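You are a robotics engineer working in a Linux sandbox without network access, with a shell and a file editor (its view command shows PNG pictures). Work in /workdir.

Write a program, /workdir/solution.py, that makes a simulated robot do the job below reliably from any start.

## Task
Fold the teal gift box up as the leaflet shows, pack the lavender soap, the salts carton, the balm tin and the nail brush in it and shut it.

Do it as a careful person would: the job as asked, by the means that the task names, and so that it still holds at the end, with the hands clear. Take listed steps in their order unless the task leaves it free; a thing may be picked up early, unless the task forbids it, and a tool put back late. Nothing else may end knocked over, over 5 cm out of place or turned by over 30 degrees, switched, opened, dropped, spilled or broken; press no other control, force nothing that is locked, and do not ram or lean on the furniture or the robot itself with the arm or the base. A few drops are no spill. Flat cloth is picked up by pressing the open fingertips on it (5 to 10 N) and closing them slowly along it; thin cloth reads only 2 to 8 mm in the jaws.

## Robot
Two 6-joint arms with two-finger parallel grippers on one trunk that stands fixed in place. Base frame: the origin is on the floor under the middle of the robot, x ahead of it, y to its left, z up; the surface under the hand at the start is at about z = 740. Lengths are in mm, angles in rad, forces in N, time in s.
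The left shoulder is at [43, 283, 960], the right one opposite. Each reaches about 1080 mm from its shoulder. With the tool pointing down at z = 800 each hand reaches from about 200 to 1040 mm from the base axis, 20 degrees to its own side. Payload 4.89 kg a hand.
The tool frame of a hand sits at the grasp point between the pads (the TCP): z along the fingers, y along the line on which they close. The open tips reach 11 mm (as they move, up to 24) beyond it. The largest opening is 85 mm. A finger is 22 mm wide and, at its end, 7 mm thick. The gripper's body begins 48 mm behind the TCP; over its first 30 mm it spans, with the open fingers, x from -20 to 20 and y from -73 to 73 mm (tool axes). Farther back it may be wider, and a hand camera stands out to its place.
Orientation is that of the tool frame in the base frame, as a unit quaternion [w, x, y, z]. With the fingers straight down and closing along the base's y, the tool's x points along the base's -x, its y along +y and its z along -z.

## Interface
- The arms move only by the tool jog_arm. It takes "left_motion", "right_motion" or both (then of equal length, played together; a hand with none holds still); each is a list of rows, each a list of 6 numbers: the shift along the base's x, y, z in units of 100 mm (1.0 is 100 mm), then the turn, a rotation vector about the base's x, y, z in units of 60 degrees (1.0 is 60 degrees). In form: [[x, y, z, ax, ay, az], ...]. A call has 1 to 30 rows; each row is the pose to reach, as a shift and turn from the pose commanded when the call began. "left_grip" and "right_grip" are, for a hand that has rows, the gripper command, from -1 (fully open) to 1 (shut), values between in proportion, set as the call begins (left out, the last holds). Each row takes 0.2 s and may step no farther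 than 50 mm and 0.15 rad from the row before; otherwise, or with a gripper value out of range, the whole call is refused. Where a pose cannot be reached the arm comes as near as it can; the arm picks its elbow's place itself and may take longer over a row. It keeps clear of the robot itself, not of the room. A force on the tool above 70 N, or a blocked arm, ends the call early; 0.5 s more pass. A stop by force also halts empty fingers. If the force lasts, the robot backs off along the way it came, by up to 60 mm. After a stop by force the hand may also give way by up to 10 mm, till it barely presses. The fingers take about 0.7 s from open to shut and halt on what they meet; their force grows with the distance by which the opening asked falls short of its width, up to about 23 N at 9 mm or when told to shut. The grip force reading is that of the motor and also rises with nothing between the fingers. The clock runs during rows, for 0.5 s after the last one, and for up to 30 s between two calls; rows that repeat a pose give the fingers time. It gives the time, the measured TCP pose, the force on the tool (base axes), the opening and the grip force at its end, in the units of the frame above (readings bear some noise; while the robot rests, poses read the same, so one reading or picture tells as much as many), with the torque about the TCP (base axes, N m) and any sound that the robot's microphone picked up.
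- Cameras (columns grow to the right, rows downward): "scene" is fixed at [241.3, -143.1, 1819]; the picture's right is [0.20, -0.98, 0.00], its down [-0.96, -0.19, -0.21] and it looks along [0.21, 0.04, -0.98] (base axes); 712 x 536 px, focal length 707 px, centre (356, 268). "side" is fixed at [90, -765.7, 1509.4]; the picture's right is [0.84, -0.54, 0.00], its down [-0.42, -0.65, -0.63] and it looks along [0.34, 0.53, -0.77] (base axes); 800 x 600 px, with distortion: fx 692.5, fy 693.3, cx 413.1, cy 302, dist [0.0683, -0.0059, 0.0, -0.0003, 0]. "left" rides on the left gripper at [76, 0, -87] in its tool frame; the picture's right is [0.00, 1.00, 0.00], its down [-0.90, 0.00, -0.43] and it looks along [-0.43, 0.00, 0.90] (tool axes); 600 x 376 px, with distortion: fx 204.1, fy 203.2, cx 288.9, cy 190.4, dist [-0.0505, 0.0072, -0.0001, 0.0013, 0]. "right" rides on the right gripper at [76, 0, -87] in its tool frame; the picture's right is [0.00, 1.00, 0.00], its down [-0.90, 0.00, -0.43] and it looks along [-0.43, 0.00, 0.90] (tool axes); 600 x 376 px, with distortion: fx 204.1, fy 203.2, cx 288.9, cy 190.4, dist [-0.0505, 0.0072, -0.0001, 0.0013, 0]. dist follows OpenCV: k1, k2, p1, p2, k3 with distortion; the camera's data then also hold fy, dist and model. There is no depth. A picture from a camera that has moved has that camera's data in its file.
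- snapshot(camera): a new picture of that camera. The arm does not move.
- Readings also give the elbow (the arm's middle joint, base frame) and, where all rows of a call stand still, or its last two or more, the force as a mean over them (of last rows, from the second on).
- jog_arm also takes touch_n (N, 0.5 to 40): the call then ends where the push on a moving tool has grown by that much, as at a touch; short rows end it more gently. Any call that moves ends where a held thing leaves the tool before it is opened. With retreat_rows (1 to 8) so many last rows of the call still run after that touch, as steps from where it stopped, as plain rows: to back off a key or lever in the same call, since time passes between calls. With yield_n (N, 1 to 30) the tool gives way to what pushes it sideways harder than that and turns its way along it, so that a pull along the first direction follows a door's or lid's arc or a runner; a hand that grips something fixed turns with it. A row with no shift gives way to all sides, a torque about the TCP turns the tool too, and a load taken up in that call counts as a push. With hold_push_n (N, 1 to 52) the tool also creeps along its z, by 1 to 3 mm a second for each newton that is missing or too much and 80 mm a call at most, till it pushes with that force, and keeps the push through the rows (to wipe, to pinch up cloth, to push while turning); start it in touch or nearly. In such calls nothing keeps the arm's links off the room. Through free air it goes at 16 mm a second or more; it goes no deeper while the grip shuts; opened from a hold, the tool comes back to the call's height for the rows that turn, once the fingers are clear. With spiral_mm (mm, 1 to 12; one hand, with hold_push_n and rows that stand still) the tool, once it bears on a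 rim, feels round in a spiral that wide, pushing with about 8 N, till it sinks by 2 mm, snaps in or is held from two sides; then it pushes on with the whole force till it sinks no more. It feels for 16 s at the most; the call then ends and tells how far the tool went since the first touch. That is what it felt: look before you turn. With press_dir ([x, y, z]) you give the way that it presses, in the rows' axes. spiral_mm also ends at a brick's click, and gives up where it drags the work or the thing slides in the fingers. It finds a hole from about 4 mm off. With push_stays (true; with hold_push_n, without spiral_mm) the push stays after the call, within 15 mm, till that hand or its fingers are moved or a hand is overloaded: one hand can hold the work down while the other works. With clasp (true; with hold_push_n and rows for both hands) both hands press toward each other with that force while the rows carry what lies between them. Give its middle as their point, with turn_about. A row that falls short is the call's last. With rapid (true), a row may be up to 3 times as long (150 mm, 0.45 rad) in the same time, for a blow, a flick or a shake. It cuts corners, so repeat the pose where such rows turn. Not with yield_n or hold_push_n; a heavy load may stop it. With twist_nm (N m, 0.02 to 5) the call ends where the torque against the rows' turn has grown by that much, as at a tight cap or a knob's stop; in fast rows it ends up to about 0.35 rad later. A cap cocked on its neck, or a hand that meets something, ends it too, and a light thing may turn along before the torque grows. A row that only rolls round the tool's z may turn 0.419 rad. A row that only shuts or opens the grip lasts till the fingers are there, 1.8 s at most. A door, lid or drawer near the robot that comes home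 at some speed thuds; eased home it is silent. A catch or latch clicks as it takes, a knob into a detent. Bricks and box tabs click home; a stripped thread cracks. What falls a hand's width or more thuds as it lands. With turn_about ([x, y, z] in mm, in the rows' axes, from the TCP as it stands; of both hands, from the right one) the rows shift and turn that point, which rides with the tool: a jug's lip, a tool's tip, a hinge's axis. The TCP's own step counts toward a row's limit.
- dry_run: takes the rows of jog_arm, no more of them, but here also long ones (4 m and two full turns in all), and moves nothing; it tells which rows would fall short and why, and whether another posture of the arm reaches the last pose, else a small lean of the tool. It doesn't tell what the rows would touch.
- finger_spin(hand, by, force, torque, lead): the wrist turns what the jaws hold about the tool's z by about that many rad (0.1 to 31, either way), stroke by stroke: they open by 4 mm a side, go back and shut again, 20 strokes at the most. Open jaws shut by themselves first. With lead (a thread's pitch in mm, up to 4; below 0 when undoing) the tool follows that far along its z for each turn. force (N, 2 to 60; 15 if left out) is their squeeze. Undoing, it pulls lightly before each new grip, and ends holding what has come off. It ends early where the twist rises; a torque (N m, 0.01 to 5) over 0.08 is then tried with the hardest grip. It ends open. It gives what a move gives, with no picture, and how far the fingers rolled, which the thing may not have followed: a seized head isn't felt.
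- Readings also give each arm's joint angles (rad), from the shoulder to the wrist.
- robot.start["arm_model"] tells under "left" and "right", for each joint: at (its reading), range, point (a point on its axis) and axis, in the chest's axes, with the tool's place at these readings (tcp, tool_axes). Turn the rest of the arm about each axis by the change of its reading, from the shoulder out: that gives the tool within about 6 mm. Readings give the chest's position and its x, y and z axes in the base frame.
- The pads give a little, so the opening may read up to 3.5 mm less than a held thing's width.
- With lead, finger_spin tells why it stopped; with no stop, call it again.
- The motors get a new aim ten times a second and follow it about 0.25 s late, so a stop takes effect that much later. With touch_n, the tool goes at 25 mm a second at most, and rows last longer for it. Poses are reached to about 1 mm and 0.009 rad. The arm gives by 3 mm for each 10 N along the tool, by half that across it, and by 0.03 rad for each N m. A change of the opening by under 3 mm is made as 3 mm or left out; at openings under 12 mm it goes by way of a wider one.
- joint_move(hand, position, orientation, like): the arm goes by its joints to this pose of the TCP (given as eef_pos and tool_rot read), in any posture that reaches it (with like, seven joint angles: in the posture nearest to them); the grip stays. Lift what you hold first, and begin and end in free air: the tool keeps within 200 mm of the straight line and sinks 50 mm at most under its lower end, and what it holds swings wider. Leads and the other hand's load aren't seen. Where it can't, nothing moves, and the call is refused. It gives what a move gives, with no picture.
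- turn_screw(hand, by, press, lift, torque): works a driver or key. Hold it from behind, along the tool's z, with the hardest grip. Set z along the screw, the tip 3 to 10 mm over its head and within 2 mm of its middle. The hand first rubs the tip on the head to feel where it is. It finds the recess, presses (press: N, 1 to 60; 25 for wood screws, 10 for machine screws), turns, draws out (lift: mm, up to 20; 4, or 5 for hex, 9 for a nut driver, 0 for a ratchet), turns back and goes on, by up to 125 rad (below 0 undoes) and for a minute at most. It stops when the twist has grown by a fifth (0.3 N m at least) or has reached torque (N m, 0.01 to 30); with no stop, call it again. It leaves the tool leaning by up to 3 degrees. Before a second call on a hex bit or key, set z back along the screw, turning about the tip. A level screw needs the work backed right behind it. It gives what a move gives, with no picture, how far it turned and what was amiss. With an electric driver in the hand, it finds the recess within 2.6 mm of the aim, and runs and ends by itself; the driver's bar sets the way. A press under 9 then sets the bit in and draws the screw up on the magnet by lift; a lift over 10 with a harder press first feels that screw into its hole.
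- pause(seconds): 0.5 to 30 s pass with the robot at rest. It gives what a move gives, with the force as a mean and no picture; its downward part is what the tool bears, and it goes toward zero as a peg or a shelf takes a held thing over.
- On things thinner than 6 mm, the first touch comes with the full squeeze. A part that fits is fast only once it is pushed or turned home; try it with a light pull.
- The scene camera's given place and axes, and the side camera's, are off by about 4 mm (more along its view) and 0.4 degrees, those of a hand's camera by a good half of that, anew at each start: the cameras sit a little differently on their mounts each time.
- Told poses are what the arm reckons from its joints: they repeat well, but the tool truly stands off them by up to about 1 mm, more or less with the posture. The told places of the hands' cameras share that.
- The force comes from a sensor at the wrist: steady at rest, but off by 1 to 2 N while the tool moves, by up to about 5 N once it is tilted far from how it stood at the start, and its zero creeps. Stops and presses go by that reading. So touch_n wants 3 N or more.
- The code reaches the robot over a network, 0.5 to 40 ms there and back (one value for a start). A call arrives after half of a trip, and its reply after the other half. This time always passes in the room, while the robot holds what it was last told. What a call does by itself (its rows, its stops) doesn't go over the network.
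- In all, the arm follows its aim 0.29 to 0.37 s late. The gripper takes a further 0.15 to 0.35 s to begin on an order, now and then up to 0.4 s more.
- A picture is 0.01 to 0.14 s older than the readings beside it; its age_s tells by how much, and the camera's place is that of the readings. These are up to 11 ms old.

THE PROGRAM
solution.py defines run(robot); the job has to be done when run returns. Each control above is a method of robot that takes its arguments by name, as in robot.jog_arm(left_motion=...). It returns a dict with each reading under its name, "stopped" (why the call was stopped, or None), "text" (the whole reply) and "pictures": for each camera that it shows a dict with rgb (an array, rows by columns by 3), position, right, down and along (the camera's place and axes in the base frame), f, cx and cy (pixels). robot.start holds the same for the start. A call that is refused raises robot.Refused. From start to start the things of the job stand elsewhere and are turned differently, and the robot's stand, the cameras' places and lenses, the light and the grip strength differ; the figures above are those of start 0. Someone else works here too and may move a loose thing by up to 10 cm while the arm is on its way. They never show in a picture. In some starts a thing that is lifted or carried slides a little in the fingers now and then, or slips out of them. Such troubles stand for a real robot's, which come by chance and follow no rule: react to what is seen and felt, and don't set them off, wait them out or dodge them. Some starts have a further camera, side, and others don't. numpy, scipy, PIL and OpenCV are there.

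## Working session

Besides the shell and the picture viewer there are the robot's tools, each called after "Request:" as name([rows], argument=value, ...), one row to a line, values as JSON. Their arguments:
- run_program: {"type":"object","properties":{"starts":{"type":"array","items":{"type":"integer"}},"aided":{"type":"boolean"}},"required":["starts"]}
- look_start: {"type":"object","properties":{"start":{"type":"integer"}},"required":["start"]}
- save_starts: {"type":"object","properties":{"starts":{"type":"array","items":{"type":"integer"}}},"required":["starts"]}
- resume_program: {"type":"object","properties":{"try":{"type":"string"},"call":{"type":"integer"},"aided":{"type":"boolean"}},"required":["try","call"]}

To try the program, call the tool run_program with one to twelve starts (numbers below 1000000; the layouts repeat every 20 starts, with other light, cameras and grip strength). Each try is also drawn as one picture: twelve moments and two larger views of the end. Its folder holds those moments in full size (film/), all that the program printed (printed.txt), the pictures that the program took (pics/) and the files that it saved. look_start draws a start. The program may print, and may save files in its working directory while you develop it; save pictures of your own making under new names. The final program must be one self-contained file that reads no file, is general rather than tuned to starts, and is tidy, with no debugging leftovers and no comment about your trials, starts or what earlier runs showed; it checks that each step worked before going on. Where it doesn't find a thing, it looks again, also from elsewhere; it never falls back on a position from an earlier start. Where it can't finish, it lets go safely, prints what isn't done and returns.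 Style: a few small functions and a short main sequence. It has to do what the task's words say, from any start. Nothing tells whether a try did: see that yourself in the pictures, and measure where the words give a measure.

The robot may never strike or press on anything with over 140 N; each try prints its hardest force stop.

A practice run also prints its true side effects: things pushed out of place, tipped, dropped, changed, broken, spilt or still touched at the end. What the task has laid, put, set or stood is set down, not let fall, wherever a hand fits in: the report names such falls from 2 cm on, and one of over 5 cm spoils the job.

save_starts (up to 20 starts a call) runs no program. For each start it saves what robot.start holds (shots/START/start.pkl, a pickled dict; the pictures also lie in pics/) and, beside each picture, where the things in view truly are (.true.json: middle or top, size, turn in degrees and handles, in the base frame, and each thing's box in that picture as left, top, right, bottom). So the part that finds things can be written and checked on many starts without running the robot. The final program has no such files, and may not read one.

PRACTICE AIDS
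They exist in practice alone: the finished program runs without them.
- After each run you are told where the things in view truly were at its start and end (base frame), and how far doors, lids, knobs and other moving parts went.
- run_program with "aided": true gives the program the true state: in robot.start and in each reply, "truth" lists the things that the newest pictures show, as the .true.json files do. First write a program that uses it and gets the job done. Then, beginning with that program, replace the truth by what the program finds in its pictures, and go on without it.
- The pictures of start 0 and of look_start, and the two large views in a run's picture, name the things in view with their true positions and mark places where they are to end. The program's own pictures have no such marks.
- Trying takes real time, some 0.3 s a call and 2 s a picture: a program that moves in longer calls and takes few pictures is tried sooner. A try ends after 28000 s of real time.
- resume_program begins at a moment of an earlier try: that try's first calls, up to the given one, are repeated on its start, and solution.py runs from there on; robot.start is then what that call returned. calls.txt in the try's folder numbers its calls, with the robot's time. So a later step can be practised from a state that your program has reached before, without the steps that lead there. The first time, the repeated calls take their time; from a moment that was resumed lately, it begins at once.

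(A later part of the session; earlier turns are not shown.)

```bash
cd /workdir && ls && ls dev && ls runs/019_start20 && find runs/019_start20 -name "*.pkl"
```

```text
dev
last.sh
pics
runs
shots
solution.py
start0
v
core.py
dbg.py
e1.py
e2.py
e3.py
e4.py
e5.py
e6.py
e7.py
e8.py
e9.py
fold.py
geo.py
lib0.py
mock.py
search.py
calls.txt
data.pkl
film
film.png
log.txt
pics
printed.txt
solution.py
runs/019_start20/data.pkl
```

```bash
cd /workdir && cat dev/core.py && cat dev/dbg.py && cat dev/fold.py
```

```text
import re

import cv2
import numpy as np
from scipy.spatial.transform import Rotation

TABLE = 740.0
HANDS = ("left", "right")


class Trouble(Exception):
    """A step could not be done."""


def turn(x, y, z):
    return Rotation.from_rotvec(np.radians([x, y, z]))


def reach(opening):
    """How far the fingertips stand beyond the TCP at this opening."""
    return np.sqrt(57.15 ** 2 - (opening / 2 - 4.9) ** 2) - 32.3


def tcp_of(pose):
    """pose: fingertips' x, y, z; the camera's side (deg); the hand's lean to +x and +y (deg); the opening."""
    x, y, z, side, lean_x, lean_y, opening = pose
    rot = turn(-lean_y, lean_x, 0) * turn(0, 0, side - 180) * turn(0, 180, 0)
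    return np.array([x, y, z]) - rot.apply([0, 0, reach(opening)]), rot


class Frame:
    """A place on the table, with a heading in degrees."""

    def __init__(self, x=0.0, y=0.0, yaw=0.0):
        self.origin, self.yaw, self.rot = np.array([x, y, TABLE]), yaw, turn(0, 0, yaw)

    def out(self, points):
        return self.origin + self.rot.apply(points)

    def into(self, points):
        return self.rot.inv().apply(np.asarray(points) - self.origin)

    def pose(self, x, y, z, side, lean_x=0, lean_y=0, opening=0):
        lean = self.rot.apply([lean_x, lean_y, 0])
        return np.array([*self.out([x, y, z]), side + self.yaw, lean[0], lean[1], opening])


class Arms:
    """Moves the hands through lists of poses and keeps the last readings."""

    def __init__(self, robot):
        self.robot, self.reading = robot, robot.start
        self.aim, self.pose, self.clicks, self.carrying = {}, {}, 0, False
        for hand in HANDS:
            self.resync(hand, 180, self.reading[hand + "_width"])

    def tcp(self, hand):
        w, x, y, z = self.reading[hand + "_tool_rot"]
        return np.array(self.reading[hand + "_eef_pos"], float), Rotation.from_quat([x, y, z, w])

    def tip(self, hand):
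        at, rot = self.tcp(hand)
        return at + rot.apply([0, 0, reach(self.reading[hand + "_width"])])

    def force(self, hand):
        return np.array(self.reading[hand + "_wrist_force"], float)

    def resync(self, hand, side, opening):
        """Takes the measured pose as the commanded one."""
        at, rot = self.aim[hand] = self.tcp(hand)
        up = -rot.apply([0, 0, 1])
        lean = np.degrees(up[:2] / np.sinc(np.arccos(min(up[2], 1)) / np.pi))
        camera = (turn(-lean[1], lean[0], 0).inv() * rot).apply([1, 0, 0])
        side += (np.degrees(np.arctan2(camera[1], camera[0])) - side + 180) % 360 - 180
        self.pose[hand] = np.array([*(at - up * reach(opening)), side, *lean, opening])

    def rows(self, paths, step):
        """Cuts the paths of one or both hands into rows of equal number."""
        rows = {hand: [self.pose[hand]] for hand in paths}
        for i in range(max(map(len, paths.values()))):
            legs = {hand: (rows[hand][-1], path[min(i, len(path) - 1)]) for hand, path in paths.items()}
            count = max(max(np.linalg.norm((b - a)[:3]) / step, np.linalg.norm((b - a)[3:6]) / 7.8, 1)
                        for a, b in legs.values())
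            for hand, (a, b) in legs.items():
                rows[hand] += list(np.linspace(a, b, int(np.ceil(count)) + 1)[1:])
        return {hand: r[1:] for hand, r in rows.items()}

    def go(self, step=40, grip=None, touch=None, **paths):
        """Moves along the given poses, `step` mm a row. Returns True if a touch ended the move."""
        rows = self.rows({hand: np.atleast_2d(path) for hand, path in paths.items()}, step)
        for first in range(0, len(next(iter(rows.values()))), 30):
            call = {"touch_n": touch} if touch else {}
            for hand in rows:
                at, rot = self.aim[hand]
                part = rows[hand][first:first + 30]
                tcps = [tcp_of(pose) for pose in part]
                call[hand + "_motion"] = [[*((p - at) / 100), *((r * rot.inv()).as_rotvec() * 3 / np.pi)] for p, r in tcps]
                call[hand + "_grip"] = max(-1.0, 1 - 2 * rows[hand][-1][6] / 85) if grip is None else grip
                self.aim[hand], self.pose[hand] = tcps[-1], part[-1]
            self.take(self.robot.jog_arm(**call))
            stop = self.reading["stopped"] or ("out of reach" if "out of reach" in self.reading["text"] else None)
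            if stop:
                wanted = dict(self.pose)
                for hand in HANDS:
                    self.resync(hand, wanted[hand][3], wanted[hand][6])
                harmless = "as much as was asked" in stop or "left the tool" in stop and not self.carrying
                if not harmless:
                    raise Trouble("the arm was stopped: " + stop)
                for hand in HANDS:
                    if hand not in rows and np.linalg.norm((wanted[hand] - self.pose[hand])[:3]) > 2:
                        self.go(5, **{hand: wanted[hand]})
                if "as much as was asked" in stop:
                    return True
                done = first + int(re.search(r"row (\d+)", stop).group(1)) - 1
                return self.go(step, grip, touch, **{hand: rows[hand][done:] for hand in rows})
        return False

    def take(self, reading):
        self.reading = reading
        self.clicks += sum(line.count("click") for line in reading["text"].split("\n") if line.startswith("heard"))

    def shifted(self, hand, shift):
        """The hand's commanded pose, shifted along the base's axes."""
        return self.pose[hand] + np.r_[shift, 0, 0, 0, 0]

    def look(self, camera):
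        return self.robot.snapshot(camera=camera)["pictures"][camera]
import time
np.set_printoptions(precision=1, suppress=True, linewidth=200)
LOG=open('log.txt','a')
def log(*a):
    LOG.write(' '.join(map(str,a))+'\n'); LOG.flush()
TRUTH={}; FRESH=[]; SHOWN={}
class Spy:
    def __init__(s,robot):
        s._r=robot; s.start=robot.start; s.n=0; s.note(robot.start)
    def note(s,rep):
        for t in rep.get('truth') or []: TRUTH[t['name']]=t
        FRESH[:]=[t['name'] for t in rep.get('truth') or []]
        ex=[l[:200] for l in rep.get('text','').split('\n') if not l.startswith(('left_','right_','left joints','right joints','chest','clock','stops so','taken'))]
        if ex and s.n: log('   #%d'%s.n,ex,rep.get('left_wrist_force'),rep.get('right_wrist_force'))
        return rep
    def __getattr__(s,name):
        def call(**kw):
            s.n+=1
            return s.note(getattr(s._r,name)(**kw))
        return call
def true_box():
    t=TRUTH['teal gift box']; return Frame(t['centre'][0],t['centre'][1],(t['yaw'])%360-180)
def short(n): return {'back wall':'bw','front wall':'fw','wall top':'top','inner wall':'iw','lid':'lid','lid flap':'flap'}.get(n[14:]) or ''.join(w[0] for w in n.split()[3:])
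def angles(): return {short(n):TRUTH[n]['now'] for n in FRESH if 'now' in TRUTH[n]}
def show(arms,box,tag,*hands):
    o=f"[{tag}] #{arms.robot.n} t={arms.reading['clock']}"
    for h in hands:
        o+=f" {h[0]}:%.0f,%.0f,%.0f F%.0f,%.0f,%.0f"%(*box.into(arms.tip(h))+0.01,*box.rot.inv().apply(arms.force(h)).round()+0)
        if arms.reading[h+'_width']>0.5: o+=f" w{arms.reading[h+'_width']:.0f}"
    if 'teal gift box' in TRUTH:
        t=TRUTH['teal gift box']
        d=box.into(t['centre'])[:2]; a=t['yaw']%360-180-box.yaw
        if np.abs(d).max()>1.5 or abs(a)>1.2 or t['tilt']: o+=f" box({d[0]:.0f},{d[1]:.0f},{a:.0f})"+(f" tilt{t['tilt']:.0f}" if t['tilt'] else '')
    for k,v in angles().items():
        if abs(v-SHOWN.get(k,0))>=1.5 or (tag.isupper() and abs(v)>=1.5): o+=f" {k}={v:.0f}"; SHOWN[k]=v
    log(o)
def mock_box(f):
    if 'MOCK' in globals(): MOCK.T['teal gift box'].update(centre=[*f.origin[:2],741],yaw=f.yaw+180); TRUTH['teal gift box']=MOCK.T['teal gift box']
EDGES={(458, -221): 305, (392, -102): 205, (494, -26): 355, (439, -42): 305, (447, -225): 255, (526, -197): 355, (344, -129): 205, (413, -136): 255, (434, -106): 305, (461, 11): 255, (382, -195): 205, (395, -162): 255, (332, -205): 205, (391, -23): 205, (404, -120): 255, (346, -56): 205, (378, -41): 255, (351, -148): 205, (526, -126): 355, (406, -95): 255}
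def true_edge(box): return EDGES[min(EDGES,key=lambda k:np.hypot(*(box.origin[:2]-k)))]


def sin(degrees):
    return np.sin(np.radians(degrees))


def cos(degrees):
    return np.cos(np.radians(degrees))


def dwell(arms, seconds=5):
    arms.take(arms.robot.pause(seconds=seconds))


def holding(box, hand, x, y, z, lean_x=0):
    return box.pose(x, y, z, *((90, lean_x, 20) if hand == 'left' else (270, lean_x, -20)))


def press(arms, box, hand, at, top, newtons, towards=(0, 0)):
    arms.go(**{hand: [at(max(80, top + 30)), at(top + 5)]})
    wanted = arms.force(hand) + box.rot.apply([-towards[0], -towards[1], newtons])
    arms.go(**{hand: at(top - newtons / 3)}, step=3.5)
    for _ in range(3):
        missing = wanted - arms.force(hand)
        if np.abs(missing).max() < max(2.5, newtons / 10) or 'MOCK' in globals(): break
        arms.go(**{hand: arms.shifted(hand, -missing / [2.8, 2.8, 3.2])})
    show(arms, box, 'held', hand)


def hold(arms, box, hand, x, y, newtons, towards=(0, 0), lean_x=0):
    press(arms, box, hand, lambda z: holding(box, hand, x, y, z, lean_x), 6.5, newtons, towards)


def rise(arms, hand, z=80):
    arms.go(**{hand: arms.shifted(hand, [0, 0, max(0, TABLE + z - arms.pose[hand][2])])})


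def park(arms, box, hand, y=None, z=110):
    up = arms.pose[hand].copy(); up[2] = max(up[2], TABLE + 80)
    side = arms.pose[hand][3] - box.yaw
    arms.go(**{hand: [up, box.pose(20, y if y is not None else 170 if hand == 'left' else -220, z, side, 0, 15 if hand == 'left' else -10, up[6])]})


class Flap:
    def __init__(self, arms, box, hand, hinge, way, length, side, lean, half=11):
        self.__dict__.update(locals()); self.way = np.array(way)

    def at(self, u, z, lean=0, opening=0):
        return self.box.pose(*(self.hinge + self.way * (u + self.half + opening / 2)), z, self.side, *np.multiply(self.lean, lean), opening)

    def edge(self, a, inset, below, **k):
        return self.at((self.length - inset) * cos(a) + 1.5 * sin(a), (self.length - inset) * sin(a) - below, **k)

    def face(self, a):
        r = self.length - 11
        return self.at(r * cos(a) + 1.5 * sin(a), 1.5 + r * sin(a) - 1.5 * cos(a) + 2, 1)

    def go(self, poses, step=40):
        self.arms.go(step=step, **{self.hand: poses})

    def show(self, tag):
        show(self.arms, self.box, tag, self.hand)

    def load(self):
        return (self.arms.force(self.hand) - self.zero) @ self.box.rot.apply([*self.way, 0])

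    def prise(self, preload, angle, bend=0):
        out = self.length + 7
        self.go([self.at(out, max(8, self.arms.pose[self.hand][2] - TABLE)), self.at(out, 8)]); self.zero = self.arms.force(self.hand)
        inset = preload / 2.4
        self.go([self.at(out, -3), self.edge(0, inset, 3)], 5)
        for _ in range(2):
            missing = preload - self.load()
            if abs(missing) < 2 or 'MOCK' in globals(): break
            inset += missing / 2.2; self.go(self.edge(0, inset, 3))
        self.show(f'preload {inset:.1f}')
        self.inset = inset
        return self.lift(angle, bend, 2.5)

    def engage(self, preload, below):
        self.zero, self.inset = self.arms.force(self.hand), 2
        for _ in range(4):
            self.go([self.edge(0, self.inset, below)] * 2, 5)
            missing = preload - self.load()
            if abs(missing) < 1.5 or 'MOCK' in globals(): break
            self.inset += missing / 2.8
        self.show(f'engaged {self.inset:.1f}')

    def lift(self, angle, bend, below):
        way = [self.edge(a, self.inset + bend * a / angle, below) for a in np.linspace(0, angle, int(angle * self.length / 160))[1:]]
        self.go(way + way[-1:] * 3); self.show(f'prised')
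        held = self.load() > 1.2 or 'MOCK' in globals()
        self.go([self.edge(a, -8, 0) for a in (angle, angle * .7, angle * .4)], 15); self.show('rest')
        return held

    def fold(self, over):
        self.go(self.at(self.length + 7, 80))
        if not any(self.prise(preload, 33) for preload in (18, 18, 21, 15)): raise Trouble('flap')
        self.go(self.at(self.length + 6, 1.5), 15)
        self.go([self.edge(a, 4, 8) for a in (14, 20, 26, 32, 39, 46)], 10); self.show('46')
        self.go([self.edge(a, 3, 9, lean=(a - 46) / 34) for a in (56, 68, 80)] + [self.face(a) for a in np.linspace(90, over, 8)], 10); self.show('over')
        dwell(self.arms); self.show('dwelt')
        self.go([self.face(a) for a in np.linspace(over, 90, 5)] + [self.at(25, self.length - 9, 1), self.at(25, 80, 1)], 20); self.show('FOLDED')


def ear(arms, box, hand, sx, sy, over=154):
    def at(a, z=36, opening=0):
        return box.pose(sx * (81.5 - 40 * sin(a)), sy * (78.3 + 40 * cos(a)), z, 180 - sx * sy * (90 - a), 0, 0, opening)
    arms.go(**{hand: [at(-10, 80, 60), at(-10, 36, 60)]})
    arms.go(**{hand: [at(0)] * 6}); show(arms, box, 'grip', hand)
    arms.go(**{hand: [at(a) for a in np.linspace(0, 60, 9)[1:]]}); show(arms, box, 'ear60', hand)
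    arms.go(**{hand: [at(a) for a in np.linspace(60, over, 14)[1:]]}); dwell(arms); show(arms, box, 'over', hand)
    arms.go(**{hand: [at(a) for a in np.linspace(over, 90, 10)[1:]]})
    arms.go(**{hand: [at(90, 36, 26)] * 4 + [at(90, 80, 26)]}); show(arms, box, 'EAR', hand)


def drag(arms, box, goal, y=150):
    L = lambda b, z: b.pose(0, y, z, 150, 0, 8)
    R = lambda b, z: b.pose(20, -230, z, 240, 10, 0)
    arms.go(left=[L(box, max(80, arms.pose['left'][2] - TABLE)), L(box, 14)], right=[R(box, max(80, arms.pose['right'][2] - TABLE)), R(box, 14)])
    arms.go(left=L(box, -1), right=R(box, 0.5), step=5); show(arms, box, 'pressed', *HANDS)
    way = [Frame(*(box.origin + (goal.origin - box.origin) * f)[:2], box.yaw * (1 - f)) for f in np.linspace(0, 1, 7)[1:]]
    arms.go(left=[L(b, -1) for b in way], right=[R(b, 0.5) for b in way], step=12); show(arms, goal, 'dragged', *HANDS)
    arms.go(left=L(goal, 80), right=R(goal, 80)); mock_box(goal)


def place(arms, box, lo, hi, y=None, grip_y=150):
    y = box.origin[1] if y is None else y
    if lo - 6 < box.origin[0] < hi + 6 and abs(box.yaw) < 5 and abs(box.origin[1] - y) < 10: return
    drag(arms, box, Frame(np.clip(box.origin[0], lo, hi), y, 0), grip_y)


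def side(arms, box, sx, over):
    look = 180 if sx > 0 else 0
    arms.go(left=box.pose(100 * sx, 110, 80, look, 0, 10))
    hold(arms, box, 'right', 0, -25, 42, (7 * sx, 0))
    Flap(arms, box, 'left', (81.5 * sx, 35), (sx, 0), 51.1, look, (0, 18)).fold(over)
    arms.go(left=box.pose(100 * sx, 130, 80, look, 0, 10)); rise(arms, 'right')


def far_ears(arms, box):
    park(arms, box, 'right', -130)
    hold(arms, box, 'left', -30, 60, 20)
    ear(arms, box, 'right', 1, -1)
    rise(arms, 'left'); box = true_box()
    hold(arms, box, 'right', 0, -160, 25)
    ear(arms, box, 'left', 1, 1)
    rise(arms, 'right')


def near_ears(arms, box):
    hold(arms, box, 'right', 45, -215, 25, lean_x=10)
    ear(arms, box, 'left', -1, 1); ear(arms, box, 'left', -1, -1)
    rise(arms, 'right')


def front(arms, box, variant):
    arms.go(left=box.pose(0, 207, 80, 90))
    hold(arms, box, 'right', 0, -38, 35, (0, 3))
    f = Flap(arms, box, 'left', (0, 81.5), (0, 1), 107.5, 90, (0, 0))
    for preload in (12, 13, 11, 14):
        f.prise(preload, 30, 3.5)
        f.go([f.at(114, 8), f.at(114, 1)], 8); f.engage(preload - 2, -1)
        if f.lift(60, 1.5, 0): break
    else: raise Trouble('front')
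    f.side, f.half = 180, 7
    f.go([f.at(150, 55)]); f.go([f.at(122, 55, opening=56)] * 3 + [f.at(115, 26, opening=56)], 20)
    f.go([f.edge(a, 3, 13, opening=56) for a in (24, 29, 35, 42, 50, 58, 66, 74, 82, 90)], 10); f.show('90')
    f.go([f.at(1.5 * cos(a) - 44 * sin(a), 52.8 + 44 * cos(a) + 1.5 * sin(a), opening=56) for a in range(10, 91, 10)], 6); f.show('over')
    for a, r in ((0, 38), (20, 40), (40, 42), (57, 44)):
        pad = 74.9 - r * cos(a) - 1.5 * sin(a)
        f.go([box.pose(0, pad + 28, 52.8 - r * sin(a) + 1.5 * cos(a), 180, 0, 0, 56)], 6)
    f.show('down')
    f.go([box.pose(0, 78.2, 12, 180, 0, 0, 42)] * 4, 4); f.show('42')
    for push in (0, 2, 4, 4):
        f.go([box.pose(0, 78.2 + push, 10.5, 180, 0, 0, 0)] * 6, 4); f.show('pinched')
        if arms.reading['left_width'] < 12.5: break
        f.go([box.pose(0, 78.2, 10, 180, 0, 0, 36)] * 4, 4)
    if not 5 < arms.reading['left_width'] < 12.5 and 'MOCK' not in globals(): raise Trouble('inner wall')
    dwell(arms, 4)
    f.go([box.pose(0, 78.2, 12, 180, 0, 0, 24)] * 4 + [box.pose(0, 78.2, 75, 180, 0, 0, 24)]); f.show('opened')
    f.go([box.pose(0, 77, 75, 180)] * 4 + [box.pose(0, 77, 60, 180)])
    for z in (53, 50, 47, 44):
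        f.go(box.pose(0, 77, z, 180), 2); f.show(f'push{z}')
        if arms.clicks and z <= 50: break
    f.go(box.pose(0, 77, 90, 180)); rise(arms, 'right'); f.show('FRONT')
    if not arms.clicks and 'MOCK' not in globals(): raise Trouble('no click')


def near_wing(arms, box):
    arms.go(left=box.pose(-125, -110, 90, 0, 0, 18))
    hold(arms, box, 'right', 35, -240, 42, (-7, 0), 8)
    Flap(arms, box, 'left', (-77, -195), (-1, 0), 42.5, 0, (0, 18)).fold(165)
    rise(arms, 'right')


def far_flaps(arms, box, over):
    arms.go(right=box.pose(10, -340, 80, 270, 5, -10))
    hold(arms, box, 'left', 0, -190, 42, (0, -7))
    Flap(arms, box, 'right', (10, -285.5), (0, -1), 42.5, 270, (5, -15)).fold(over)
    rise(arms, 'left'); box = true_box()
    hold(arms, box, 'left', 0, -165, 42, (7, 0))
    Flap(arms, box, 'right', (77, -225), (1, 0), 42.5, 180, (0, -18)).fold(165)
    arms.go(right=box.pose(60, -270, 80, 240, 0, -18)); rise(arms, 'left')


def back(arms, box):
    def at(a, opening=0, up=0):
        return box.pose(75, -81.5 - 140 * cos(a) + (20 + up) * sin(a), 1.5 + 140 * sin(a) + (20 + up) * cos(a), 90, -5, a - 48, opening)
    arms.go(left=holding(box, 'left', -35, 25, 90, -8), right=box.pose(75, -260, 110, 180, 0, -30))
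    hold(arms, box, 'left', -35, 25, 25, lean_x=-8)
    arms.go(right=[at(0, 50, 50), at(0, 50)])
    arms.go(right=[at(0)] * 6); show(arms, box, 'wing', 'right')
    for aa in ((0, 30), (30, 60), (60, 90)):
        arms.go(right=[at(a) for a in np.linspace(*aa, 8)[1:]]); show(arms, box, f'back{aa[1]}', 'right', 'left')
    dwell(arms)
    arms.go(right=[at(a) for a in np.linspace(90, 60, 8)[1:]]); show(arms, box, 'eased', 'right')
    arms.go(right=[at(60, 20)] * 5); show(arms, box, 'opened', 'right')
    arms.go(right=at(60, 20, 45)); show(arms, box, 'off', 'right')
    arms.go(right=arms.shifted('right', [0, 0, 90])); rise(arms, 'left', 100); show(arms, box, 'risen', 'right')
    arms.go(right=box.pose(75, -300, 240, 180, 0, -10)); show(arms, box, 'BACK', 'right')


ITEMS = {'lavender soap': (44, (28, 16, 90)), 'salts carton': (40, (-35, 22, 180)), 'balm tin': (41, (30, -45, 90)), 'nail brush': (30, (-33, -35, 180))}


def pack(arms, box):
    for name, (width, (x, y, side)) in ITEMS.items():
        t = TRUTH[name]; heading = 180 if name == 'balm tin' else (t['yaw'] - 70) % 180 + 70
        at = lambda z, opening: np.array([*t['centre'][:2], TABLE + z, heading, 0, 0, opening])
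        arms.go(left=[at(110, width + 18), at(40, width + 18), at(7, width + 18)], step=25)
        arms.go(left=[at(7, width - 6)] * 5); show(arms, box, 'took ' + name, 'left')
        to = lambda z, opening=width - 6: box.pose(x, y, z, side, 0, 0, opening)
        arms.go(left=[at(90, width - 6), to(90), to(25)], step=25)
        arms.go(left=to(10), step=5); show(arms, box, 'set', 'left')
        arms.go(left=[to(9.5, width + 6)] * 4 + [to(110, width + 6)], step=25)
        arms.look('left'); show(arms, box, 'left', 'left')
        log('  ', name, box.into(TRUTH[name]['centre']), TRUTH[name].get('yaw'), TRUTH[name].get('tilt'))


def shut(arms, box):
    press(arms, box, 'left', lambda z: box.pose(-38, 83, z, 180, -24, 28), 58.5, 16)
    W = 56

    def finger(y, z, lean):
        """The pose that puts the rear finger's inner tip here."""
        return box.pose(22, y + W / 2 * cos(lean), z + 2.8 - W / 2 * sin(lean), 180, 15, lean, W)

    def edge(a, below=20, lean=-20):
        return finger(-81.5 - 204 * cos(a) - 1.5 * sin(a) - below * sin(lean), 1.5 + 204 * sin(a) - below * cos(lean), lean)

    def face(a, s, lean):
        return finger(-81.5 + s * sin(a) - 1.5 * cos(a), 52.7 + s * cos(a) + 1.5 * sin(a), lean)

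    def sweep(poses, tag, step=40):
        touched = arms.go(right=poses, touch=14, step=step); show(arms, box, tag, 'right', 'left')
        return touched
    start = edge(38); start[1] -= 12
    arms.go(right=[box.pose(25, -260, 240, 180, 15, -20, W), start + [0, 0, 80, 0, 0, 0, 0], start])
    if sweep([edge(a) for a in np.linspace(38, 70, 9)], 'bw70'): raise Trouble('back')
    if sweep([finger(-81.5 - 181 * cos(a) - 1.5, 1.5 + 181 * sin(a), -20) for a in (75, 80, 85, 90)], 'bw90'): raise Trouble('back')
    for aa in ((0, 30), (30, 45), (45, 60)):
        if sweep([face(a, 128, max(-20, a - 62)) for a in np.linspace(*aa, 6)[1:]], f'lid{aa[1]}'): raise Trouble('lid')
    for s in (112, 106, 100): sweep(face(60, s, -2), f'tuck{s}', 5)
    for aa in ((60, 69), (69, 73), (73, 77)):
        if sweep([face(a, 100, a - 62) for a in np.linspace(*aa, 4)[1:]], f'lid{aa[1]}'): break
    sweep([face(77, 120, 10), face(77, 120, -15)], 'freed')
    for aa in ((77, 84), (84, 90), (90, 92.5)):
        if sweep([face(a, 120, -15) for a in np.linspace(*aa, 4)[1:]], f'lid{aa[1]}'): break
    dwell(arms, 6); show(arms, box, 'dwelt', 'right', 'left')
    arms.go(right=arms.shifted('right', [0, 0, 14]), step=2); show(arms, box, 'eased', 'right')
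    rise(arms, 'right', 190); rise(arms, 'left', 150); show(arms, box, 'SHUT', 'right', 'left')
    dwell(arms, 10); arms.look('scene'); arms.look('right'); arms.look('left'); show(arms, box, 'SHUT')
```

```bash
cd /workdir && cat dev/e7.py && cat dev/e9.py && cat dev/geo.py && cat dev/mock.py && cat last.sh
```

```text
def run(robot):
    arms = Arms(Spy(robot)); box = true_box(); edge = true_edge(box)
    variant = 'A' if int(box.origin[0]) in (458, 332, 526) else 'B'
    def attempt(step, *more):
        try:
            step(arms, true_box(), *more); return True
        except Trouble as trouble:
            log('TROUBLE', step.__name__, trouble)
            for hand in HANDS: arms.go(**{hand: arms.shifted(hand, [0, 0, 100])})
    if robot.start['clock'] > 400: return attempt(shut)
    arms.go(left=arms.shifted('left', [0, 0, 1075 - arms.pose['left'][2]]), right=arms.shifted('right', [0, 0, 1075 - arms.pose['right'][2]]))
    y = box.origin[1] - (20 if edge == 355 else 0)
    y = min(y, -172, min(TRUTH[n]['centre'][1] for n in ITEMS if n in TRUTH) - 262)
    out = min(edge + 208, 440)
    place(arms, box, edge + 166, edge + 166, y)
    if not (attempt(side, 1, 165) and attempt(side, -1, 165) and attempt(far_ears)): return
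    place(arms, true_box(), out, edge + 208)
    if not (attempt(near_ears) and attempt(front, variant)): return
    arms.look('left')
    place(arms, true_box(), out, edge + 208, y + 112, 20)
    if not attempt(near_wing): return
    place(arms, true_box(), edge + 140, edge + 168, None, 20)
    attempt(far_flaps, (148, 140, 155)[int(box.origin[0]) % 3]) and attempt(back) and attempt(pack) and attempt(shut)
import pickle
def run(robot):
    arms = Arms(Spy(robot)); box = true_box(); edge = true_edge(box); data = []
    def snap(tag, cam='left'):
        r = arms.robot.snapshot(camera=cam); data.append((tag, r['pictures'][cam], dict(TRUTH), edge))
    up = {h: arms.shifted(h, [0, 0, 1075 - arms.pose[h][2]]) for h in HANDS}
    arms.go(left=[up['left'], np.array([420, 30, 1075, 180, 0, 0, 0]), np.array([420, 30, 1000, 180, 0, 0, 0])],
            right=[up['right'], np.array([420, -520, 1075, 180, 0, 0, 0]), np.array([420, -520, 1000, 180, 0, 0, 0])])
    snap('survey'); snap('scene', 'scene'); snap('rsurvey', 'right')
    x = min(box.origin[0], edge + 190); y = max(box.origin[1] - 50, -260)
    for tag, p in (('a', (x + 41, y, 930, 180)), ('b', (x - 41, y, 930, 0)), ('c', (x, y + 120, 880, 90))):
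        arms.go(left=np.array([*p, 0, 0, 0])); snap(tag)
    arms.go(left=np.array([edge + 230, 200, 930, 180, 0, 0, 0])); snap('items')
    for name, (width, _) in ITEMS.items():
        t = TRUTH[name]; heading = 180 if name == 'balm tin' else (t['yaw'] - 70) % 180 + 70
        c = np.array(t['centre'][:2]) + np.random.uniform(-6, 6, 2); lean = np.zeros(2)
        if np.hypot(*(c - [60, 420])) < 310:
            axis = np.array([cos(heading), sin(heading)]); lean = 22 * axis * np.sign(axis @ (c - [60, 420]))
        arms.go(left=np.array([*c, TABLE + 90, heading, *lean, width + 14])); snap(name)
    pickle.dump(data, open('data.pkl', 'wb'))
import json,numpy as np,pickle,cv2
from collections import defaultdict
np.set_printoptions(precision=1,suppress=True)
D=defaultdict(list)
def truth(s):
    T={}
    for c in ['scene','side','left','right']:
        for t in json.load(open(f'/workdir/shots/{s}/pics/000_{c}.true.json'))['things']: T[t['name']]=t
    return T
def proj(p,P):
    P=P-p['position']
    x=P@p['right'];y=P@p['down'];z=P@p['along']
    x=x/z;y=y/z
    if 'dist' in p:
        k1,k2,p1,p2,k3=p['dist'];r2=x*x+y*y;d=1+k1*r2+k2*r2*r2+k3*r2**3
        x,y=x*d+2*p1*x*y+p2*(r2+2*x*x),y*d+p1*(r2+2*y*y)+2*p2*x*y
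    return x*p['f']+p['cx'],y*p.get('fy',p['f'])+p['cy']
def rect(p,O,U,V,W,H,sc):
    u,v=np.meshgrid(np.arange(int(W*sc))/sc,np.arange(int(H*sc))/sc)
    x,y=proj(p,O+u[...,None]*U+v[...,None]*V)
    return cv2.remap(p['rgb'][:,:,::-1],x.astype('f4'),y.astype('f4'),cv2.INTER_CUBIC)
def loadpic(f):
    p=json.load(open(f[:-4]+'.json'))
    p={k:(np.array(v) if isinstance(v,list) else v) for k,v in p.items()}
    p['rgb']=cv2.imread(f)[:,:,::-1]
    return p
if __name__=='__main__':
  for s in range(20):
    T=truth(s); b=T['teal gift box']; a=np.radians(b['yaw']-180)
    R=np.array([[np.cos(a),np.sin(a),0],[-np.sin(a),np.cos(a),0],[0,0,1]])
    for n,t in T.items():
        if 'pivot' in t and 'gift' in n:
            D[n].append(np.r_[R@(np.array(t['centre'])-b['centre']),R@(np.array(t['pivot'])-b['centre'])])
  for n,v in D.items(): print(n,len(v),np.mean(v,0),np.std(v,0))
"""Kinematic stand-in: python3 dev/mock.py START [file]; reports reach, joint limits, clearances."""
import sys,pickle,json,os,runpy,copy,numpy as np
from scipy.spatial.transform import Rotation as Ro
sys.path.insert(0,os.path.dirname(__file__)); from geo import truth
EDGE={0:305,1:205,2:355,3:305,4:255,5:355,6:205,7:255,8:305,9:255,10:205,11:255,12:205,13:205,14:255,15:205,16:255,17:205,18:355,19:255}
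IDX=[0,1,3,4,5,6]
class Arm:
    def __init__(s,m):
        s.at=np.array(m['at'])[IDX]; s.rng=np.array(m['range'])[IDX]
        s.pt=np.array(m['point'])[IDX]+[0,0,960]; s.ax=np.array(m['axis'])[IDX]; s.ax/=np.linalg.norm(s.ax,axis=1)[:,None]
        s.tcp=np.array(m['tcp'])+[0,0,960]; s.R=Ro.from_matrix(np.array(m['tool_axes']).T).as_matrix(); s.q=s.at.copy()
    def fk(s,q):
        R=np.eye(3);t=np.zeros(3);P=[];A=[]
        for p,a,d in zip(s.pt,s.ax,q-s.at):
            P.append(R@p+t);A.append(R@a)
            Ri=Ro.from_rotvec(a*d).as_matrix(); t=R@(p-Ri@p)+t; R=R@Ri
        return R@s.tcp+t,R@s.R,np.array(P),np.array(A)
    def ik(s,p,R):
        q=s.q.copy()
        for i in range(30):
            x,Rx,P,A=s.fk(q); e=np.r_[p-x,300*Ro.from_matrix(R@Rx.T).as_rotvec()]
            if np.linalg.norm(e)<.05:break
            J=np.vstack([np.cross(A,x-P).T,300*A.T]); q=np.clip(q+np.linalg.solve(J.T@J+25*np.eye(6),J.T@e),*s.rng.T)
        s.q=q; return np.linalg.norm(e)
    def balls(s,w):
        x,R,P,A=s.fk(s.q); B=[];N=[]
        def cap(n,a,b,r):
            k=int(np.linalg.norm(b-a)/(r*.6))+2
            for u in np.linspace(0,1,k): B.append([*(a+(b-a)*u),r]);N.append(n)
        T=lambda *v:x+R@np.array(v,float)
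        W=T(0,0,-242); w1=P[4]; ax=(P[3]-w1)/np.linalg.norm(P[3]-w1)
        cap('upper',P[1],P[2]-ax*131,54); cap('elbow',P[2]-ax*160,P[2]+ax*10,58); cap('fore',P[2],P[3],42)
        cap('w1',P[3]+ax*15,w1,42); cap('w2',w1+(w1-W)*.2,W,42); cap('w3',T(0,0,-260),T(0,0,-110),42)
        cap('cam',T(76,0,-100),T(76,0,-100),29); cap('mount',T(30,0,-130),T(70,0,-115),12)
        e=np.sqrt(57.15**2-(w/2-4.9)**2)-32.3; o=48+w/85*8
        cap('body',T(0,-o,-66),T(0,o,-66),20); cap('body',T(0,-25,-90),T(0,25,-90),28)
        for g in(-1,1):
            cap('link',T(0,g*o,-60),T(0,g*(w/2+12),e-42),14); cap('finger',T(0,g*(w/2+4),e-40),T(0,g*(w/2+3),e-8),9)
        return np.array(B),N
class Refused(Exception):pass
class Mock:
    Refused=Refused
    def __init__(s,n):
        s.start=pickle.load(open(f'/workdir/shots/{n}/start.pkl','rb')); s.T=truth(n); s.start['truth']=list(s.T.values()); s.edge=EDGE[n]
        s.a={h:Arm(s.start['arm_model'][h]) for h in('left','right')}; s.rd={k:v for k,v in s.start.items() if k not in('pictures','arm_model')}
        s.cmd={h:(np.array(s.rd[h+'_eef_pos']),Ro.from_quat(np.roll(s.rd[h+'_tool_rot'],-1))) for h in s.a}; s.n=0; s.warn=float(os.environ.get('WARN',15)); s.agg={}
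    def room(s,B,N):
        e=s.edge; p=B[:,:3]; r=B[:,3]; out={}
        def seg(a,b):
            a=np.array(a,float);d=np.array(b)-a;q=p[:,[0,2]]-a;u=np.clip(q@d/(d@d),0,1);return np.linalg.norm(q-u[:,None]*d,axis=1)
        out['boat']=np.minimum(seg((e+545,740),(e+405,1005)),seg((e+340,740),(e+405,1005)))-r; out['gift']=seg((e+335,740),(e+470,1005))-r
        arm=np.array([n in('upper',) for n in N]); fin=np.array([n in('finger','link') for n in N])
        out['trunk']=np.where(arm,999,np.hypot(np.maximum(p[:,0]-162,0),np.maximum(p[:,2]-797,0))-r)
        out['table']=np.where(fin,999,p[:,2]-740-r)
        return {k:(v.min(),N[v.argmin()]) for k,v in out.items()}
    def jog_arm(s,**k):
        s.n+=1; H=[h for h in s.a if h+'_motion' in k]; n=len(k[H[0]+'_motion']); assert 1<=n<=30 and all(len(k[h+'_motion'])==n for h in H)
        json.dumps(k); worst={}; c0=dict(s.cmd)
        for h in H:
            if h+'_grip' in k: assert -1<=k[h+'_grip']<=1; s.rd[h+'_width']=round(42.5*(1-k[h+'_grip']),1)
        for i in range(n):
            for h in H:
                r=np.array(k[h+'_motion'][i]); p=c0[h][0]+r[:3]*100; R=Ro.from_rotvec(r[3:]*np.pi/3)*c0[h][1]
                assert np.linalg.norm(p-s.cmd[h][0])<=50,('step',s.n,i,p-s.cmd[h][0]); assert (R*s.cmd[h][1].inv()).magnitude()<=.15,('turn',s.n,i)
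                s.cmd[h]=(p,R); q0=s.a[h].q.copy(); err=s.a[h].ik(p,R.as_matrix())
                if err>1: worst[h+' UNREACHED']=(-err,str(p.round())); s.a[h].q=q0
                if abs(np.sin(s.a[h].q[4]))<.3: worst[h+' wrist singular']=(0,str(s.a[h].q.round(2)))
            b={h:s.a[h].balls(s.rd[h+'_width']) for h in s.a}; (L,NL),(Rr,NR)=b['left'],b['right']
            D=np.linalg.norm(L[:,None,:3]-Rr[None,:,:3],axis=2)-L[:,None,3]-Rr[None,:,3]; u,v=np.unravel_index(D.argmin(),D.shape)
            cand={'arms':(D.min(),NL[u]+'/'+NR[v])}
            for h in H: cand.update({h[0]+'-'+kk:vv for kk,vv in s.room(*b[h]).items()})
            for kk,vv in cand.items():
                if vv[0]<worst.get(kk,(s.warn,))[0]: worst[kk]=vv
        if worst:
            f=sys._getframe(1); st=[]
            while f:
                if f.f_code.co_filename.endswith(FILE) and f.f_code.co_name not in('go','call','attempt'): st.append(f'{f.f_code.co_name}:{f.f_lineno}')
                f=f.f_back
            st=[x for x in st if not x.startswith('<')]
            for kk,v in worst.items():
                key=(st[-2] if len(st)>1 else st[0],kk)
                if v[0]<s.agg.get(key,(1e9,))[0]: s.agg[key]=(v[0],v[1],st[0],s.n)
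        for h in s.a:
            s.rd[h+'_eef_pos']=list(s.cmd[h][0]); s.rd[h+'_tool_rot']=list(np.roll(s.cmd[h][1].as_quat(),1))
            w=s.rd[h+'_width']; z=(s.cmd[h][0]+s.cmd[h][1].apply([0,0,np.sqrt(57.15**2-(w/2-4.9)**2)-32.3]))[2]
            s.rd[h+'_wrist_force']=[0,0,max(0,(745-z)*3.)]
        s.rd['clock']=round(s.rd['clock']+.5+.2*n,1); s.rd['text']=''; s.rd['truth']=list(s.T.values())
        return copy.deepcopy(s.rd)
    def pause(s,seconds): s.rd['clock']+=seconds; return copy.deepcopy(s.rd)
    def snapshot(s,camera): s.n+=1; return {'pictures':{camera:s.start['pictures'][camera]},'text':'','stopped':None,'truth':list(s.T.values())}
if __name__=='__main__':
    FILE=sys.argv[2] if len(sys.argv)>2 else 'solution.py'
    os.makedirs('/tmp/mock',exist_ok=True); path=os.path.abspath(FILE); os.chdir('/tmp/mock')
    for n in sys.argv[1].split(','):
        m=Mock(int(n)); runpy.run_path(path,init_globals={'MOCK':m})['run'](m); print('--- start',n,'edge',m.edge,'calls',m.n,'time',m.rd['clock'])
        for (top,kk),v in list(m.agg.items())[:10]: print(f'  {top} {v[2]} #{v[3]} {kk} {v[0]:.0f} {v[1]}')
#!/bin/bash
# ./last.sh [pattern] [startfilter]
n=$(ls runs | tail -1 | cut -d_ -f1)
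for d in runs/${n}_start${2:-*}; do echo "== $d"; cat $(find $d -name log.txt) | sed 's/ t=[0-9.]*//; s/  */ /g; s/\[ /[/g; s/\. / /g; s/\.\]/]/g' | grep -E "${1:-.}"; done; date
```

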